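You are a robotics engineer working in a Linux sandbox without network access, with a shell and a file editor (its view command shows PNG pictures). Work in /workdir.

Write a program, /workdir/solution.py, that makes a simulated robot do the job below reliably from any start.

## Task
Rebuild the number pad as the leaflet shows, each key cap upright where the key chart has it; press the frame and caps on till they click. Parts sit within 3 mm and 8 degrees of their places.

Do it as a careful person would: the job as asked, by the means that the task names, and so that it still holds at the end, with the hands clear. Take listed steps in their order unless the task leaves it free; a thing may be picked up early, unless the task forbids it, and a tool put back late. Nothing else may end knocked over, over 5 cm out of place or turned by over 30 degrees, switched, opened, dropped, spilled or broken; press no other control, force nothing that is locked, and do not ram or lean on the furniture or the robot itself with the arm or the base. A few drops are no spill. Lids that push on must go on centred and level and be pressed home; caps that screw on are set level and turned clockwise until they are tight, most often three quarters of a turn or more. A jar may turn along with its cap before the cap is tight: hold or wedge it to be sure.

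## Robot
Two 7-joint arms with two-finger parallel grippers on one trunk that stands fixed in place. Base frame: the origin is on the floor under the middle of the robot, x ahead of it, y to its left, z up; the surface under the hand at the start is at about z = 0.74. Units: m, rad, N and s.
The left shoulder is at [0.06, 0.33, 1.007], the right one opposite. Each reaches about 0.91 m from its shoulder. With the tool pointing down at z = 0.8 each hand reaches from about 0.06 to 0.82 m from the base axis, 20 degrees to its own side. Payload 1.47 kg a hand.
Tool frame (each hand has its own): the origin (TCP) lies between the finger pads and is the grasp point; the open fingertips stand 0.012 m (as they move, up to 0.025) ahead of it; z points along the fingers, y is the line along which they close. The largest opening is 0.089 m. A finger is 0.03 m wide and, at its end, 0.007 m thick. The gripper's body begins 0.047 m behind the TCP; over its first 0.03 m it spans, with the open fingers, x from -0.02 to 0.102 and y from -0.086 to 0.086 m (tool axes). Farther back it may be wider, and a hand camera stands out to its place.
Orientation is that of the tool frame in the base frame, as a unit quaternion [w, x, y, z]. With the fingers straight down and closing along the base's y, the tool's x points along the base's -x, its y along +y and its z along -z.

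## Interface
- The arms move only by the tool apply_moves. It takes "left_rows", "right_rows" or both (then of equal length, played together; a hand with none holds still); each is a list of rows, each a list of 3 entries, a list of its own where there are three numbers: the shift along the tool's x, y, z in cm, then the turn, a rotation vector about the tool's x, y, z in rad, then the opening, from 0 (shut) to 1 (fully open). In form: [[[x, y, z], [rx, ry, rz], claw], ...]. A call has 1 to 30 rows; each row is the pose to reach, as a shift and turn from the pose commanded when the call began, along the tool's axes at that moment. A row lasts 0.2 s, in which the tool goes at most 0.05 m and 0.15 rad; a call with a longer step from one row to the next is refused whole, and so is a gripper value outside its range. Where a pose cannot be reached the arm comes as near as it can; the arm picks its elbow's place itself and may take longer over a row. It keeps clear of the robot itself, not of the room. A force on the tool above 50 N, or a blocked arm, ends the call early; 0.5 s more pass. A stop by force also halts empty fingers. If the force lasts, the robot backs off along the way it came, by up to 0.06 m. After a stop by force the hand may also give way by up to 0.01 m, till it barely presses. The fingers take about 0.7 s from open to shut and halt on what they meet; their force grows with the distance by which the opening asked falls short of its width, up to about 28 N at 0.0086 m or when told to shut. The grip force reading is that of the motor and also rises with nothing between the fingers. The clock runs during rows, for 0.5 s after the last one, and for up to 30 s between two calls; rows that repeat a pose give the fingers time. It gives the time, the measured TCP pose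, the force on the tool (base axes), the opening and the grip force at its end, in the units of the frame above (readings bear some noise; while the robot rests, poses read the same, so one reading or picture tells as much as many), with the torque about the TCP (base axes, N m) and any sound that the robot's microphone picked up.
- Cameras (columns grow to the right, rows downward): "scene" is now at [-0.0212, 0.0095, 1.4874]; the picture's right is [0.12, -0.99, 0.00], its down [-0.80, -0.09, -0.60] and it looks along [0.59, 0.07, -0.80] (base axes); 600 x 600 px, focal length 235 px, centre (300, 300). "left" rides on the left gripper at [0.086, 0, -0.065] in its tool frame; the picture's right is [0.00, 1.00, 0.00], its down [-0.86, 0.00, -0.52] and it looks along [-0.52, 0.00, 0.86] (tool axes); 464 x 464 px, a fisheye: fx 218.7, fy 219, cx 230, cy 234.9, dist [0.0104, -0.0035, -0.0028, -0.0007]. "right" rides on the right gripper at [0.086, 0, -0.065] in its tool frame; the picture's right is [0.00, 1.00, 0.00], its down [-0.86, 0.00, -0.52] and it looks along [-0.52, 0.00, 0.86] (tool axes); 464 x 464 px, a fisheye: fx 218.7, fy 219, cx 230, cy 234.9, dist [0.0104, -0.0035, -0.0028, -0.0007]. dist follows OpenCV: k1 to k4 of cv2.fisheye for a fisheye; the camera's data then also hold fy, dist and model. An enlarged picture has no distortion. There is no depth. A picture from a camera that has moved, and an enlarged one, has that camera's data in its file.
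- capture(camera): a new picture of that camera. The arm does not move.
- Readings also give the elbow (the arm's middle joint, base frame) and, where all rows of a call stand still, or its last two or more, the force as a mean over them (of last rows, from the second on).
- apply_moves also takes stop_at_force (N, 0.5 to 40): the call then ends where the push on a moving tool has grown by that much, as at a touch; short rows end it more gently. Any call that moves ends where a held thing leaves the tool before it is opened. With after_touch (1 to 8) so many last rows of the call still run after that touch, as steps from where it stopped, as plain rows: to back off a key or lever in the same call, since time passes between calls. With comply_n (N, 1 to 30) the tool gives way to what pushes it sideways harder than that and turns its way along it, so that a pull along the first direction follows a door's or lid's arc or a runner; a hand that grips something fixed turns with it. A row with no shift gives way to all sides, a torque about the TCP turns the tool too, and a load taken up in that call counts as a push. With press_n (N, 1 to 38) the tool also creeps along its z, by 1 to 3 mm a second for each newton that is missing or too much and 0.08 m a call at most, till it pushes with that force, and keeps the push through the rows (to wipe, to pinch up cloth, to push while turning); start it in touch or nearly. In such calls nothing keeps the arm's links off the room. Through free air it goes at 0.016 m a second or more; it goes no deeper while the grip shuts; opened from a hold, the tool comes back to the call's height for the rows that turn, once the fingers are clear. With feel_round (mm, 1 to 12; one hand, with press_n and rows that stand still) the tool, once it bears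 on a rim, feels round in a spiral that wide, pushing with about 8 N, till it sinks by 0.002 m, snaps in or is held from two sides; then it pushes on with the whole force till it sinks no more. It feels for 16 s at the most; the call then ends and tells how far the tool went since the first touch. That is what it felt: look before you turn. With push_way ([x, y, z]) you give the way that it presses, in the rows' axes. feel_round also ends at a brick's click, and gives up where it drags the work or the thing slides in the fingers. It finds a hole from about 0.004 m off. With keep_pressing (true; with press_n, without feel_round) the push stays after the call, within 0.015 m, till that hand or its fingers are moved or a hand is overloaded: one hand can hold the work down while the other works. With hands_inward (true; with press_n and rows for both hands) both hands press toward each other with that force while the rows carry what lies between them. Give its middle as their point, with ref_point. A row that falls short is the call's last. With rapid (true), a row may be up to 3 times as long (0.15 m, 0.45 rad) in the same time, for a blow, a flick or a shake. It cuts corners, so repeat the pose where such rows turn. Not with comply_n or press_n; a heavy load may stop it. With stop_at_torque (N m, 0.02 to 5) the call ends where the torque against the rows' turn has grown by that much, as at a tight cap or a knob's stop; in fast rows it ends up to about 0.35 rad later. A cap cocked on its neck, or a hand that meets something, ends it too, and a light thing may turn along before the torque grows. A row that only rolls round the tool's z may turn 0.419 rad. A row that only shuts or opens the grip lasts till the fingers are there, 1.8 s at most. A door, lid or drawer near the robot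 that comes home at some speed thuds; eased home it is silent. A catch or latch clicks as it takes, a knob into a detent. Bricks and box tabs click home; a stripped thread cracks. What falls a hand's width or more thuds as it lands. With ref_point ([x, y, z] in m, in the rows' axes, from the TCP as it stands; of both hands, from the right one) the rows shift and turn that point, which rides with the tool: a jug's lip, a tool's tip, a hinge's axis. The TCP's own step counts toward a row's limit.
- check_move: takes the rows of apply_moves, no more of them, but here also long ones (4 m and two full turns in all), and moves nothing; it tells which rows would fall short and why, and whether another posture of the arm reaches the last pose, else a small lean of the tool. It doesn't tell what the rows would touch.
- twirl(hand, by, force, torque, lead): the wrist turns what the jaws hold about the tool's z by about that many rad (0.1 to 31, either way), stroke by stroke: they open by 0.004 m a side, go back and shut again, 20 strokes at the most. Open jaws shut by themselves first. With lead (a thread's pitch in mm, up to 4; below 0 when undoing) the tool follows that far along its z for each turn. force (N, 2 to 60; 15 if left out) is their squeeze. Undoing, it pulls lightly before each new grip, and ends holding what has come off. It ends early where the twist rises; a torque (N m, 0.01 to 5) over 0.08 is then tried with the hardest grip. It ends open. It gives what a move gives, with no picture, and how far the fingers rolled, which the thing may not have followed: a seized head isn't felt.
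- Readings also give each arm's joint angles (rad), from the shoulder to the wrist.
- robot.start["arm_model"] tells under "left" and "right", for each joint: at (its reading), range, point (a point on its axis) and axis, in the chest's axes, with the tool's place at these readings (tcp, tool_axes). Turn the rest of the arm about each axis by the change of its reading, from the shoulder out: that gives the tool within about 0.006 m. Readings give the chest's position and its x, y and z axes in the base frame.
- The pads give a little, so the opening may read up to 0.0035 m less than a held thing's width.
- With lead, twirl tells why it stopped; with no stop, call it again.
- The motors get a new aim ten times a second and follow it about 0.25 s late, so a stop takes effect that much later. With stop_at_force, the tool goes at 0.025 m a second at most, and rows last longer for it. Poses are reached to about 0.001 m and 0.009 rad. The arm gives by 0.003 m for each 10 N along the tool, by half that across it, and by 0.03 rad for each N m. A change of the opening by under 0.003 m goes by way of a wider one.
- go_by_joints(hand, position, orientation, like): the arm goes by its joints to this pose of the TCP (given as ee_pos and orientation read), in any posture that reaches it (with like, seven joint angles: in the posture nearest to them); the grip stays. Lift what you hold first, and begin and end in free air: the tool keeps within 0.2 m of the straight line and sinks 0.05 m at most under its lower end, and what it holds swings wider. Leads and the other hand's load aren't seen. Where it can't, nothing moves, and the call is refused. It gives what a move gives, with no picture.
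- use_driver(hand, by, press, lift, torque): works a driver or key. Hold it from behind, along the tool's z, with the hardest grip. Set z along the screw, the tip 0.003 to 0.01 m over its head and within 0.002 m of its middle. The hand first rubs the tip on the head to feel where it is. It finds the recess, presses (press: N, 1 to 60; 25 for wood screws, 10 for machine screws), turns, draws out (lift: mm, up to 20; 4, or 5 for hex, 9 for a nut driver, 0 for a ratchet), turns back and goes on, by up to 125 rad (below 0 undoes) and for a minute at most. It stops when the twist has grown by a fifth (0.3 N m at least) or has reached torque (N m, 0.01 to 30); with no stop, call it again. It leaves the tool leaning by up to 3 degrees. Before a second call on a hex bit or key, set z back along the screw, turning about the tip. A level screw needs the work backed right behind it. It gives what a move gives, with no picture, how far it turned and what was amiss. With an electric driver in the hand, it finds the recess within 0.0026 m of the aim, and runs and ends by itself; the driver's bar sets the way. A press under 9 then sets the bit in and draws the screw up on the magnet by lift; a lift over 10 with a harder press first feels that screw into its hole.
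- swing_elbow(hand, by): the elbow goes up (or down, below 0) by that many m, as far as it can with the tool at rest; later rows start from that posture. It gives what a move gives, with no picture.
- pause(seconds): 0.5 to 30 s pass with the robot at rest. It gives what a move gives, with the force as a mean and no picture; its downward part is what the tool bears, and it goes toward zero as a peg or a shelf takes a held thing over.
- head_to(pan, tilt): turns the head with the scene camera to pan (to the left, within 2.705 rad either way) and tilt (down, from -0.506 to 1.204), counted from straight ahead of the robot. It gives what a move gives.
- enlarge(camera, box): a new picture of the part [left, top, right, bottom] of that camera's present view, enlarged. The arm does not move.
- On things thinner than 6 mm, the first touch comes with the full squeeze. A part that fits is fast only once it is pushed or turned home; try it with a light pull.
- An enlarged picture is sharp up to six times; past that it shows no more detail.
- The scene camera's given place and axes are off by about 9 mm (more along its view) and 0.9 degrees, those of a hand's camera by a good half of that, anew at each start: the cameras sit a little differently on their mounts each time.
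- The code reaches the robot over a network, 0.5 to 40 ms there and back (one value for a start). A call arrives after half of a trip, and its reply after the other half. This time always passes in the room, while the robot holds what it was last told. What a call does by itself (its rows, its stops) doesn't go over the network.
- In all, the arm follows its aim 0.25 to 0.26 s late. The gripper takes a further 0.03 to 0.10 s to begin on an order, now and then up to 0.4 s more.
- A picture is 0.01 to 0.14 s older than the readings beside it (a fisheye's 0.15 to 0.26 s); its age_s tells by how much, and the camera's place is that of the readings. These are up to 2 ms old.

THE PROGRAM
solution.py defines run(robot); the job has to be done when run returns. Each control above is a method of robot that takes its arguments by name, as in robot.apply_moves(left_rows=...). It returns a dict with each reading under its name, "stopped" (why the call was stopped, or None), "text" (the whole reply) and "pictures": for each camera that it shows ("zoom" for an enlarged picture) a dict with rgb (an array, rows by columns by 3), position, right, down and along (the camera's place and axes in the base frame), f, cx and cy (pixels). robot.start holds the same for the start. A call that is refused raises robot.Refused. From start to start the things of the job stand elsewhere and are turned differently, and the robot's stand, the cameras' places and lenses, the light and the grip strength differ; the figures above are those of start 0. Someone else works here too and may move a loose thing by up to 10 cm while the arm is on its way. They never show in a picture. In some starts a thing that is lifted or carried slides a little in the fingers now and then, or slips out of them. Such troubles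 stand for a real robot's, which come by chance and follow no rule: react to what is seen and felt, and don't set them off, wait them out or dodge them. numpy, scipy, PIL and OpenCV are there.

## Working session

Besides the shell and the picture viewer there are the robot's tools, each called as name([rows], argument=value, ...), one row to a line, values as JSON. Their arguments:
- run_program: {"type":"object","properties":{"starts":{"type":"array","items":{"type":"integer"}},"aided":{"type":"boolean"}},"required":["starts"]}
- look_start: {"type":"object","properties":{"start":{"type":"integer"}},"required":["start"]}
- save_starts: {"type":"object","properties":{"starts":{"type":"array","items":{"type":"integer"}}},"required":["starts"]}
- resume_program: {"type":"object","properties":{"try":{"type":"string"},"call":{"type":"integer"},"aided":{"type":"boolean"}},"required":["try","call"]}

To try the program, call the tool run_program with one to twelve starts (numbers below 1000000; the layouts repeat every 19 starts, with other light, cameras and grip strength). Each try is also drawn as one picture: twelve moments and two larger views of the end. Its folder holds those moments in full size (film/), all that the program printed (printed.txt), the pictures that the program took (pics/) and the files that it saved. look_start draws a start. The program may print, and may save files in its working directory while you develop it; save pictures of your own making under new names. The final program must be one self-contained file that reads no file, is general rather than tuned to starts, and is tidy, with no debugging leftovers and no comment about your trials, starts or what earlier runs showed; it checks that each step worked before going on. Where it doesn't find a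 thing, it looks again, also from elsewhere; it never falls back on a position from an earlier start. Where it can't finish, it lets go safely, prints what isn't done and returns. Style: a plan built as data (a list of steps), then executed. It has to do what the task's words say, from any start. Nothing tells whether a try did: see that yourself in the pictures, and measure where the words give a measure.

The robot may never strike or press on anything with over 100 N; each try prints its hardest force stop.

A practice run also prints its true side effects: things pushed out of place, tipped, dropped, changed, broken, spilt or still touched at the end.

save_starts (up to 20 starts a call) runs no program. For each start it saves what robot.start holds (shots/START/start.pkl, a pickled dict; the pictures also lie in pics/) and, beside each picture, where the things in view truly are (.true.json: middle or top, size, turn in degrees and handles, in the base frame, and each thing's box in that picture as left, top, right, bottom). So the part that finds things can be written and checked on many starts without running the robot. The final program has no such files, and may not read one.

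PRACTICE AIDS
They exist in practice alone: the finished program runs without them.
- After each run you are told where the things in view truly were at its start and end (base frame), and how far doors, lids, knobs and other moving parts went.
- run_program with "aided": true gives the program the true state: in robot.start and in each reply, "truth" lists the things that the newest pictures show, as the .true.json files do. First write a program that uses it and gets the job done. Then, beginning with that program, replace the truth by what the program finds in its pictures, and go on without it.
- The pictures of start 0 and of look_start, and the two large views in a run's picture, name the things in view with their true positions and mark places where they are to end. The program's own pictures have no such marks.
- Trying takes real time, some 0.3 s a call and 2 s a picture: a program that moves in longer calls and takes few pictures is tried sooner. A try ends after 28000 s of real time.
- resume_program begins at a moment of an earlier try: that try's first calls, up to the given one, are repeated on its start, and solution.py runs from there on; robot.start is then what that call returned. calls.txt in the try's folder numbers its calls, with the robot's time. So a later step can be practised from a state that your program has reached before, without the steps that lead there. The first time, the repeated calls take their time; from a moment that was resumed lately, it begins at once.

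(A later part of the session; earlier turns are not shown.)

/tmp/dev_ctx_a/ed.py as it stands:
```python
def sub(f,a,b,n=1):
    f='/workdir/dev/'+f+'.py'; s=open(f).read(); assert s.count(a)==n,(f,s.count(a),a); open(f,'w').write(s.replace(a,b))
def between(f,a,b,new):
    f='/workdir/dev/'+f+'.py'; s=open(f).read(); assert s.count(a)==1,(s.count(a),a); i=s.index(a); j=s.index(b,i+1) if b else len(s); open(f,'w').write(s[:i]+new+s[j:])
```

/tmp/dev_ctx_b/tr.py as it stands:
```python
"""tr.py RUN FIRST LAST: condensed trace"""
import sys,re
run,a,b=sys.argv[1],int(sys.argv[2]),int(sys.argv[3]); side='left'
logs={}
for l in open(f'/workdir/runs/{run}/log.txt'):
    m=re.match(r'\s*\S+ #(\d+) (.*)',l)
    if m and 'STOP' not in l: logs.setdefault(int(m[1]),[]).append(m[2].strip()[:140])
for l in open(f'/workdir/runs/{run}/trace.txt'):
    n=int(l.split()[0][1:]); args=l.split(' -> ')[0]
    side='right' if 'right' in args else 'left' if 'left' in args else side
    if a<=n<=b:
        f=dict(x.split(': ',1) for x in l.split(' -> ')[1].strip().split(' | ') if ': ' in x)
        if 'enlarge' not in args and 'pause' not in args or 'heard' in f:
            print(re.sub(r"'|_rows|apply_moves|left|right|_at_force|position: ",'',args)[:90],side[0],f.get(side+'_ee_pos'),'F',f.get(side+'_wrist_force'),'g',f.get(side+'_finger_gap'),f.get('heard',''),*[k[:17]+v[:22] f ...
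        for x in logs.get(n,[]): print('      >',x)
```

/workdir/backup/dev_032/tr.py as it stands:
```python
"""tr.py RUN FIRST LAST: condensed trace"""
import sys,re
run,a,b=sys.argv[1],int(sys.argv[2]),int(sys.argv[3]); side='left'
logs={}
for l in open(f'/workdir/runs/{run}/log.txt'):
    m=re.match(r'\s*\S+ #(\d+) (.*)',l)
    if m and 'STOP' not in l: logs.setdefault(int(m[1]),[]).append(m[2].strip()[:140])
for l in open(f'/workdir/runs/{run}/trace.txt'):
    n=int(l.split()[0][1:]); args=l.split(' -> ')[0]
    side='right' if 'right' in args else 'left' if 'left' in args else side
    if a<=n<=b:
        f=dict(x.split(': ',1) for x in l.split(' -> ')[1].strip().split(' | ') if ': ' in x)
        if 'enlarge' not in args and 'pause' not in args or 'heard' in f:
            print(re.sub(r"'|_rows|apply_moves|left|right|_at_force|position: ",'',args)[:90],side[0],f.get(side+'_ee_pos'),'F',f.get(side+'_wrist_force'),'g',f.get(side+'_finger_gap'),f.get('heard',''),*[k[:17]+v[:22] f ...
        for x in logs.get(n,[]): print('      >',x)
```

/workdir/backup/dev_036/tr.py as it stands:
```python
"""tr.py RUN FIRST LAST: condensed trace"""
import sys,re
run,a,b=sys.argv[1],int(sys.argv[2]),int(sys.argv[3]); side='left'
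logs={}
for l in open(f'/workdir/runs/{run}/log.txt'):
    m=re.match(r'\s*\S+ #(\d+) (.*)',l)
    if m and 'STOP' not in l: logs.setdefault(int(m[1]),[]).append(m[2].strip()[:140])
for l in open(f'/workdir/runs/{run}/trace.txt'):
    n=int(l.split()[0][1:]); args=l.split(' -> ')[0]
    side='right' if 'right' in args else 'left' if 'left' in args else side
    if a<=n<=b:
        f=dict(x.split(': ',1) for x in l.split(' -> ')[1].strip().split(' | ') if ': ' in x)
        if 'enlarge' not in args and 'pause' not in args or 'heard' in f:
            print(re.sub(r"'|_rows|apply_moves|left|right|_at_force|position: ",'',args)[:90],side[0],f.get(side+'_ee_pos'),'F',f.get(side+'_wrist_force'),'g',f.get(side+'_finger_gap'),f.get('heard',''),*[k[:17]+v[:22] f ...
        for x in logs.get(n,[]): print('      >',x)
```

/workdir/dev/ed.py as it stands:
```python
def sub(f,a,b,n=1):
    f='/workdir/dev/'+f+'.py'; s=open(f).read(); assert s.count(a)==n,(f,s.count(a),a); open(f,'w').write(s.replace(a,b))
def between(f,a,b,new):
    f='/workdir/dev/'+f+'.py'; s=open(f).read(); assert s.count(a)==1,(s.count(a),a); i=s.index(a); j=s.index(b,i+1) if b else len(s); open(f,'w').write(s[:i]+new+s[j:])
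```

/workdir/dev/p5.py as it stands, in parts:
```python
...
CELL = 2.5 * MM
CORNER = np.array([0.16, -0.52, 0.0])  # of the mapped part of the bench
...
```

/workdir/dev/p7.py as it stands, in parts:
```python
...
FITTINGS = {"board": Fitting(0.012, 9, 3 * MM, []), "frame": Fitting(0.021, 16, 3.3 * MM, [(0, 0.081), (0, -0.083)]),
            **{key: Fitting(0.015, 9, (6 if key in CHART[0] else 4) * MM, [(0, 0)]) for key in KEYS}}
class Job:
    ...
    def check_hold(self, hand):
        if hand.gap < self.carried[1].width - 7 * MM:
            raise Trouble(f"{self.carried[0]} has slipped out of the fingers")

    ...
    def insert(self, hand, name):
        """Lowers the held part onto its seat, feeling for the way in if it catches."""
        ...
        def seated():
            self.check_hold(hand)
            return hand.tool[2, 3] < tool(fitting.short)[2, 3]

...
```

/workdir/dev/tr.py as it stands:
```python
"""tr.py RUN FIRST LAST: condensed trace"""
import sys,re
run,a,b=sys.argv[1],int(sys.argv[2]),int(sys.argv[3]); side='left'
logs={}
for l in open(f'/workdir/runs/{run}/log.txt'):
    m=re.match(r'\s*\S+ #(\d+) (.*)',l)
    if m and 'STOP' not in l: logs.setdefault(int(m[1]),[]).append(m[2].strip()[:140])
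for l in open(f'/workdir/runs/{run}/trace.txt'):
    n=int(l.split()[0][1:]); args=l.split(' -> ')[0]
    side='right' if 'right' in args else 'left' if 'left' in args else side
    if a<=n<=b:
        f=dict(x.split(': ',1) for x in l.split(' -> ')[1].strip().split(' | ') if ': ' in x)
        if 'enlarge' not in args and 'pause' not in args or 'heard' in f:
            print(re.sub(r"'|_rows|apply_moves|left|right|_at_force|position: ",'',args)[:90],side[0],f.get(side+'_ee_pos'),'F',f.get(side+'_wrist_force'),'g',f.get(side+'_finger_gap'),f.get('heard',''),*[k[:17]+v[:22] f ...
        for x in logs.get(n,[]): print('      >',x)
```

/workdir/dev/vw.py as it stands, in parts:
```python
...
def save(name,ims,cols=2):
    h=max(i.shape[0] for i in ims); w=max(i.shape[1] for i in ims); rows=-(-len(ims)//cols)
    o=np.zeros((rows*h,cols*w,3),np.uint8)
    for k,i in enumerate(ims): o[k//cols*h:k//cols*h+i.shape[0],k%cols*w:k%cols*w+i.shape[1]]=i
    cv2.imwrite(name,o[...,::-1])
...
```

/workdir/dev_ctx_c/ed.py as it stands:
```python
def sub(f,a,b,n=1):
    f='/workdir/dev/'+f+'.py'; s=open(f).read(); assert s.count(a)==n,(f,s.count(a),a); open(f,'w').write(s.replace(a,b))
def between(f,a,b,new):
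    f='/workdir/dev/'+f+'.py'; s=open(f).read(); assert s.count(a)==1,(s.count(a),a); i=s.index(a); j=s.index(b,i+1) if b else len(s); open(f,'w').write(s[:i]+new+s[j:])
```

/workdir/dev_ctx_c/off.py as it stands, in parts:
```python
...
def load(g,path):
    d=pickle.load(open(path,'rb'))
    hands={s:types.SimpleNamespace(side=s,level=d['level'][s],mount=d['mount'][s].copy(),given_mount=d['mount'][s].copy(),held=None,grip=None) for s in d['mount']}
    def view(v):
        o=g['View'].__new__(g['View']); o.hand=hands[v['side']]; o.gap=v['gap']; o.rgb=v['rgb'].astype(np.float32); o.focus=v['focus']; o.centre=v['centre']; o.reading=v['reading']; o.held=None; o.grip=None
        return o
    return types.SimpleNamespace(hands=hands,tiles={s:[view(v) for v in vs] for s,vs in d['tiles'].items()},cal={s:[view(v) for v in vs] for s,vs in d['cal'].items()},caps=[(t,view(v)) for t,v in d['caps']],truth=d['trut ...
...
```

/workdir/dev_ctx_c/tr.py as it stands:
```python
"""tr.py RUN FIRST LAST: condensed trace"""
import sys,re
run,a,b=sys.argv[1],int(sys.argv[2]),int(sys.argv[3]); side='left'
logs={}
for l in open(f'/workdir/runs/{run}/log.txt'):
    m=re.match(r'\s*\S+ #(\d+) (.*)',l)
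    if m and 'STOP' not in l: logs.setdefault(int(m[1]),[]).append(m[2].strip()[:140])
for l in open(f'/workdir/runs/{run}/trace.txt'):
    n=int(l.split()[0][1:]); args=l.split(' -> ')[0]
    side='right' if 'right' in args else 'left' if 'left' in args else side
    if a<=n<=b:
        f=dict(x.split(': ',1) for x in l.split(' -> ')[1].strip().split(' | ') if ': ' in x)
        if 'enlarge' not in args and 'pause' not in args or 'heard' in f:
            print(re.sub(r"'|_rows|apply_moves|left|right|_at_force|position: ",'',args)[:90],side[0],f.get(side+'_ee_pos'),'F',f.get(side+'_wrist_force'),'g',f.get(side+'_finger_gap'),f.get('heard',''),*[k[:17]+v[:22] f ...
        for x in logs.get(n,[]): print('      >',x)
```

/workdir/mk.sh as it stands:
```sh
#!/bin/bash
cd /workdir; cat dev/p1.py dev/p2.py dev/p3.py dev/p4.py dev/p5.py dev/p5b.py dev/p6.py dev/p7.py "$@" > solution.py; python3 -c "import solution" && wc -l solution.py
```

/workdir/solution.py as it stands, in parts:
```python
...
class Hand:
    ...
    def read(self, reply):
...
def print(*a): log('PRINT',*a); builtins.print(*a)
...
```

```bash
cd /workdir && ./mk.sh && cd dev && python3 tr.py 036_start63 786 822 | cut -c1-215; cd ..; awk '{c=substr($2,2)+0} c>=173 && c<=225' runs/036_start63/log.txt | grep -v "rec \['7'" | cut -c1-150
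```

```text
1777 solution.py
      > rec ['frame'] [689.6  70.9] ('frame', 1.82, array([ 0.3,  0.2, -0. , -0. ,  0. , -0. ])) grain 0.51
#787  {: (3, [-0.02, -0.03, 8.36], [-0.0, 0.0, 0.0], 1.0)} l [0.6897, 0.0701, 0.7997] F [1.0, 0.5, -0.1] g 0.0888 
#788  {: (2, [0.02, 0.01, 1.47], [0.001, -0.001, 0.002], 1.0)} l [0.6896, 0.0705, 0.7854] F [0.3, -0.6, -0.3] g 0.0888 
#789  {: (12, [0.0, -0.0, 2.89], [0.001, -0.0, -0.002], 1.0), stop: 4} l [0.689, 0.0709, 0.7567] F [0.2, -0.2, -0.3] g 0.0888 
#790  {: (1, [0.0, -0.0, -0.0], [0.0, -0.0, 0.0], 0.771)} l [0.6891, 0.0707, 0.7569] F [-0.3, -0.4, 3.1] g 0.086 
#792  {: (3, [-0.03, 0.02, -3.47], [0.001, -0.001, -0.003], 0.771)} l [0.6896, 0.071, 0.7913] F [0.1, 0.0, -0.5] g 0.086 
      > picked True gap 86.0
#793 go_by_joints {hand: , position: [0.6892583620640456, 0.07114552531961826, 0.830609126 l [0.6883, 0.0715, 0.8288] F [0.0, 0.1, -0.7] g 0.086 
#794 go_by_joints {hand: , position: [0.6642747918751958, 0.00041066302040770886, 0.830671 l [0.6641, 0.0, 0.8304] F [0.0, -0.5, -1.3] g 0.086 
#795 go_by_joints {hand: , position: [0.6390657932446947, -0.07022872642966346, 0.83067939 l [0.6389, -0.0701, 0.8305] F [0.4, -0.1, -0.3] g 0.086 
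#796 go_by_joints {hand: , position: [0.6391833075255035, -0.07027130652009063, 0.80948814 l [0.6389, -0.0705, 0.8097] F [0.2, 0.1, -0.2] g 0.086 
      > grip share 0.63 [-1.7  0.5 -2.2  0.9  0.2  1.2] gap 86.0
#799  {: (2, [0.02, -0.17, 0.78], [0.003, 0.016, 0.022], 0.771), stop: 4} l [0.639, -0.072, 0.8023] F [1.3, -0.8, -0.6] g 0.086 
      > pad share 0.94 [-0.3  0.7 -0.   0.  -0.  -0.2] grain 0.48
#802  {: (1, [-0.06, 0.03, 0.43], [0.001, 0.002, 0.004], 0.771)} l [0.639, -0.0718, 0.7968] F [-0.2, -0.1, 0.1] g 0.086 
      > align off [-0.4 -0.1 -0.9]
#803  {: (20, [-0.06, 0.01, 2.99], [0.001, 0.001, 0.002], 0.771), stop: 16} l [0.6403, -0.0724, 0.7863] F [0.2, 0.4, 1.4] g 0.086  stopped in row 17the force on the tool 
#805  {: (5, [0, 0, 0], [0, 0, 0], 0.771), press_n: 16, feel_round: 3} l [0.6388, -0.0699, 0.7801] F [1.1, 0.5, 0.8] g 0.086 snap stopped in row 5 it sank and bears agai
      > felt round
#807  {: (3, [0.06, -0.01, -2.2], [-0.0, -0.0, 0.0], 0.771)} l [0.639, -0.0699, 0.8022] F [-0.5, -0.2, -10.5] g 0.086 
      > grip share 0.64 [-2.6  1.6 -1.1  0.8  1.5 -0.3] gap 86.0
#810  {: (1, [0.02, -0.22, 0.14], [0.022, -0.014, -0.004], 0.771), stop: 4} l [0.6382, -0.0721, 0.8007] F [0.2, 0.4, -10.3] g 0.086 
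      > PRINT Trouble while trying to press the frame on: the pad is not where it was.
      > RECOVER
#814  {: (3, [0.04, -0.12, -4.05], [-0.0, -0.0, 0.0], 0.771)} l [0.6391, -0.0724, 0.8401] F [-1.1, 0.3, -10.5] g 0.086 
      > set down [690.  70.]
#815 go_by_joints {hand: , position: [0.6644145444878374, -0.0011467075453903547, 0.835364 l [0.6647, -0.0013, 0.8352] F [0.3, -0.5, -9.9] g 0.086 
#816 go_by_joints {hand: , position: [0.6896341563059576, 0.0701530601898058, 0.8305994105 l [0.6896, 0.0703, 0.8296] F [0.6, 0.2, -10.5] g 0.086 
#817 go_by_joints {hand: , position: [0.6900000000000003, 0.07000000000000034, 0.791488059 l [0.6913, 0.0698, 0.7967] F [-0.1, -0.4, -0.4] g 0.086 pop
      > go_by_joints   ['heard: pop']
#818  {: (7, [0.0, 0.0, 2.7], [0.0, 0.0, -0.0], 0.771), stop: 6} l [0.6895, 0.0695, 0.7818] F [-0.6, 0.4, 0.3] g 0.086  stopped in row 5 the force on the tool 
#819  {: (1, [0.0, 0.0, 0.0], [-0.0, -0.0, -0.0], 1.0)} l [0.6902, 0.07, 0.782] F [-0.1, -0.2, -0.3] g 0.0888 
#821  {: (3, [0.0, 0.0, -2.0], [-0.0, -0.0, 0.0], 1.0)} l [0.6902, 0.0699, 0.802] F [-0.3, 0.2, 0.2] g 0.0888 
#822  {: (2, [-0.0, -0.0, -6.5], [-0.0, -0.0, 0.0], 1.0)} l [0.6907, 0.0709, 0.8668] F [-0.2, 0.0, 0.3] g 0.0888 
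 253.3 #173 PICK case left cost 1.3 rank 0.0 final [657.5   9.7]
 258.3 #177     rec ['case'] [657.5   9.7] ('case', 1.52, array([-0.2,  0.2, -0. ,  0. ,  0. ,  0. ])) grain 0.50
 267.9 #186   picked True gap 86.1
 267.9 #186   set down [620.  10.]
 277.9 #196     rec ['case'] [620.  10.] ('case', 1.74, array([-0.3,  0.2, -0. ,  0. ,  0. ,  0.1])) grain 0.66
 277.9 #196 PICK board left cost 0.7 rank 0.0 final [670.4 120. ]
 280.6 #199     rec ['board'] [670.4 120. ] ('board', 1.73, array([ 0.2, -0.2, -0. ,  0. , -0. ,  0. ])) grain 0.43
 289.6 #207   picked True gap 58.9
 290.6 #208 DROP board big [-26.4  42.2]
 296.4 #213 PRINT Trouble while trying to set the switch board on the case's pegs: forced drop.
 296.4 #213 RECOVER
 307.0 #223     rec ['case'] [712.2  40.1] ('case', 1.35, array([ 2.4,  2.5, -0. , -0. ,  0. ,  1.3])) grain 0.64
 307.0 #224     rec ['board'] [764.3  55.6] ('board', 1.1, array([-2.3, -0.6, -0. ,  0. , -0. ,  2.5])) grain 0.61
 307.0 #225     rec ['frame'] [639.7 239.6] ('frame', 1.72, array([ 0.2,  1. , -0. , -0. ,  0. ,  2.6])) grain 0.64
```

```bash
cd /workdir && python3 - <<'E'
import sys; sys.path.insert(0,'/workdir/dev')
from ed import sub
sub('p7','''        fitting = FITTINGS[name]

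        def tool(height):''','''        fitting, clicks = FITTINGS[name], hand.clicks

        def tool(height):''')
sub('p7','''        def seated():
            self.check_hold(hand)
''','''        def seated():
            if hand.clicks > clicks:
                return True
            self.check_hold(hand)
''')
E
awk '{c=substr($2,2)+0} c>1778 && c<=1844' runs/036_start90/log.txt | grep None | cut -c1-90; cat > /tmp/a.py <<'E'
import sys,pickle; sys.path.insert(0,'/workdir/dev')
from vw import *
C=pickle.load(open('/workdir/runs/036_start90/ckpt.pkl','rb')); ims=[]
for call in (1760,1990):
    c=[c for c in C if c['call']<=call][-1]
    im=np.dstack([c['clutter']*255,c['seen_free']*200,0*c['clutter']]).astype(np.uint8)
    cv2.circle(im,tuple(np.round((np.array([0.209,0.038])-CORNER[:2])/CELL).astype(int).tolist()),4,(0,0,255),1)
    ims.append(cv2.resize(im,None,fx=1.5,fy=1.5,interpolation=cv2.INTER_NEAREST))
save('/tmp/a.png',ims,2)
E
cd dev && python3 /tmp/a.py; cd ..; for r in 036_start89 036_start90 036_start91 036_start63 035_start59 035_start61 035_start68 031_start7*; do grep -h "inserted frame" runs/${r#runs/}/log.txt 2>/dev/null | cut -c1-90; done; grep -h "inserted frame" runs/031_*/log.txt | cut -c1-90
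```

```text
2705.9 #1790     rec ['3', '0'] [784.6 470.8] None grain 0.34
2705.9 #1791     rec ['3', '0'] [702.  461.5] None grain 0.28
2705.9 #1792     rec ['3', '0'] [805.  513.7] None grain 0.28
2718.1 #1799     rec ['3', '0'] [179.3  34.8] None grain 0.36
2718.1 #1800     rec ['3', '0'] [165.9  76.5] None grain 0.25
2718.1 #1801     rec ['3', '0'] [865.  362.5] None grain 0.29
2718.1 #1802     rec ['3', '0'] [848.6 381.3] None grain 0.30
2718.1 #1803     rec ['3', '0'] [702.3 463.4] None grain 0.31
2742.5 #1815     rec ['3', '0'] [ 183.8 -208.8] None grain 0.27
2742.5 #1816     rec ['3', '0'] [ 172.7 -183. ] None grain 0.27
2742.5 #1817     rec ['3', '0'] [ 173.7 -123.9] None grain 0.35
2742.5 #1818     rec ['3', '0'] [171.7 -28.8] None grain 0.42
2742.5 #1819     rec ['3', '0'] [178.5  47.3] None grain 0.33
2742.5 #1820     rec ['3', '0'] [164.7 100.5] None grain 0.23
2742.5 #1821     rec ['3', '0'] [166.1 150. ] None grain 0.21
2742.5 #1822     rec ['3', '0'] [171.5 193.8] None grain 0.29
2742.5 #1823     rec ['3', '0'] [173.5 258.9] None grain 0.34
2763.3 #1828     rec ['3', '0'] [165.  -72.5] None grain 0.20
2770.9 #1834     rec ['3', '0'] [172.5  97.9] None grain 0.32
2770.9 #1835     rec ['3', '0'] [182.5 158.8] None grain 0.21
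2770.9 #1836     rec ['3', '0'] [163.8 163.8] None grain 0.21
2770.9 #1837     rec ['3', '0'] [182.1 176.9] None grain 0.21
2770.9 #1838     rec ['3', '0'] [702.4 461.1] None grain 0.26
2780.6 #1843     rec ['3', '0'] [168.8 333.2] None grain 0.27
2780.6 #1844     rec ['3', '0'] [701.  462.4] None grain 0.29
 866.5 #569   inserted frame [ 0.2  1.1 -0.1 -0.  -0.1  0.2]
 861.8 #547   inserted frame [ 0.3 -0.3 -0.2  0.1 -0.  -0. ]
1328.2 #807   inserted frame [-0.3 -0.3 -0.2  0.1  0.2  0. ]
 678.6 #443   inserted frame [-0.1  0.7 -0.1  0.1  0.1  0.3]
 535.2 #380   inserted frame [ 0.2  0.5 -0.6 -0.   0.2 -0. ]
 760.8 #517   inserted frame [ 0.3 -0.6  0.  -0.4  0.1  0.1]
 252.9 #190   inserted frame [-0.5  0.3 -0.1  0.1  0.   0.2]
 273.0 #192   inserted frame [-1.3 -0.3  1.9  0.4 -0.4  0.4]
 296.6 #207   inserted frame [ 0.4 -0.3 -0.1 -0.1 -0.2  0.1]
 264.4 #184   inserted frame [ 0.  -1.  -0.1 -0.1  0.   0. ]
 364.9 #278   inserted frame [-0.1 -2.5 -0.7  0.7 -0.   0. ]
 250.6 #178   inserted frame [ 0.  -0.1  2.6 -0.  -0.2  0.2]
 275.2 #194   inserted frame [-0.2  1.1  0.  -0.  -0.1 -0.1]
 447.9 #313   inserted frame [ 0.4 -0.2  0.2  0.   0.1 -0.1]
 290.6 #212   inserted frame [-0.5  0.6 -0.   0.2  0.2  0. ]
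 326.3 #238   inserted frame [ 0.1 -0.5  2.7 -0.1 -0.4 -0.1]
 252.9 #190   inserted frame [-0.5  0.3 -0.1  0.1  0.   0.2]
 273.0 #192   inserted frame [-1.3 -0.3  1.9  0.4 -0.4  0.4]
 296.6 #207   inserted frame [ 0.4 -0.3 -0.1 -0.1 -0.2  0.1]
 264.4 #184   inserted frame [ 0.  -1.  -0.1 -0.1  0.   0. ]
 364.9 #278   inserted frame [-0.1 -2.5 -0.7  0.7 -0.   0. ]
 250.6 #178   inserted frame [ 0.  -0.1  2.6 -0.  -0.2  0.2]
 275.2 #194   inserted frame [-0.2  1.1  0.  -0.  -0.1 -0.1]
 447.9 #313   inserted frame [ 0.4 -0.2  0.2  0.   0.1 -0.1]
 290.6 #212   inserted frame [-0.5  0.6 -0.   0.2  0.2  0. ]
```

View /tmp/a.png

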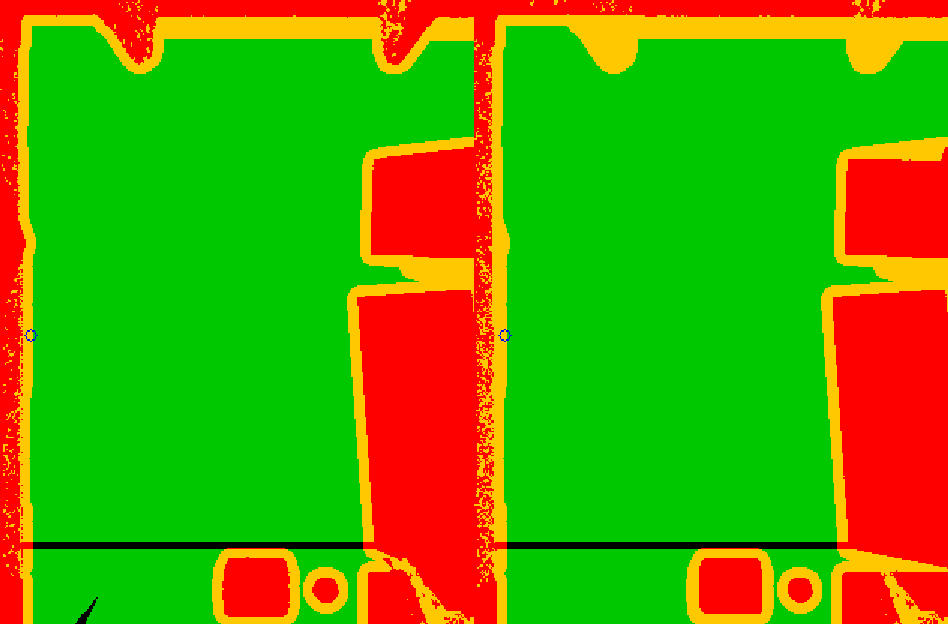

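```bash
cd /workdir && ./mk.sh && wc -l solution.py && awk 'length>120' solution.py | head; grep -n -E "truth|open\(|pickle|imwrite|\.save\(|chaos|CHAOS|dbg" solution.py | head; python3 -c "import ast;ast.parse(open('solution.py').read());print('ok')"; python3 -m pyflakes solution.py 2>&1 | head; diff <(cat backup/dev_036/p7.py) dev/p7.py
```

```text
1779 solution.py
1779 solution.py
ok
python3.13: No module named pyflakes
316c316
<         fitting = FITTINGS[name]
---
>         fitting, clicks = FITTINGS[name], hand.clicks
321a322,323
>             if hand.clicks > clicks:
>                 return True
```

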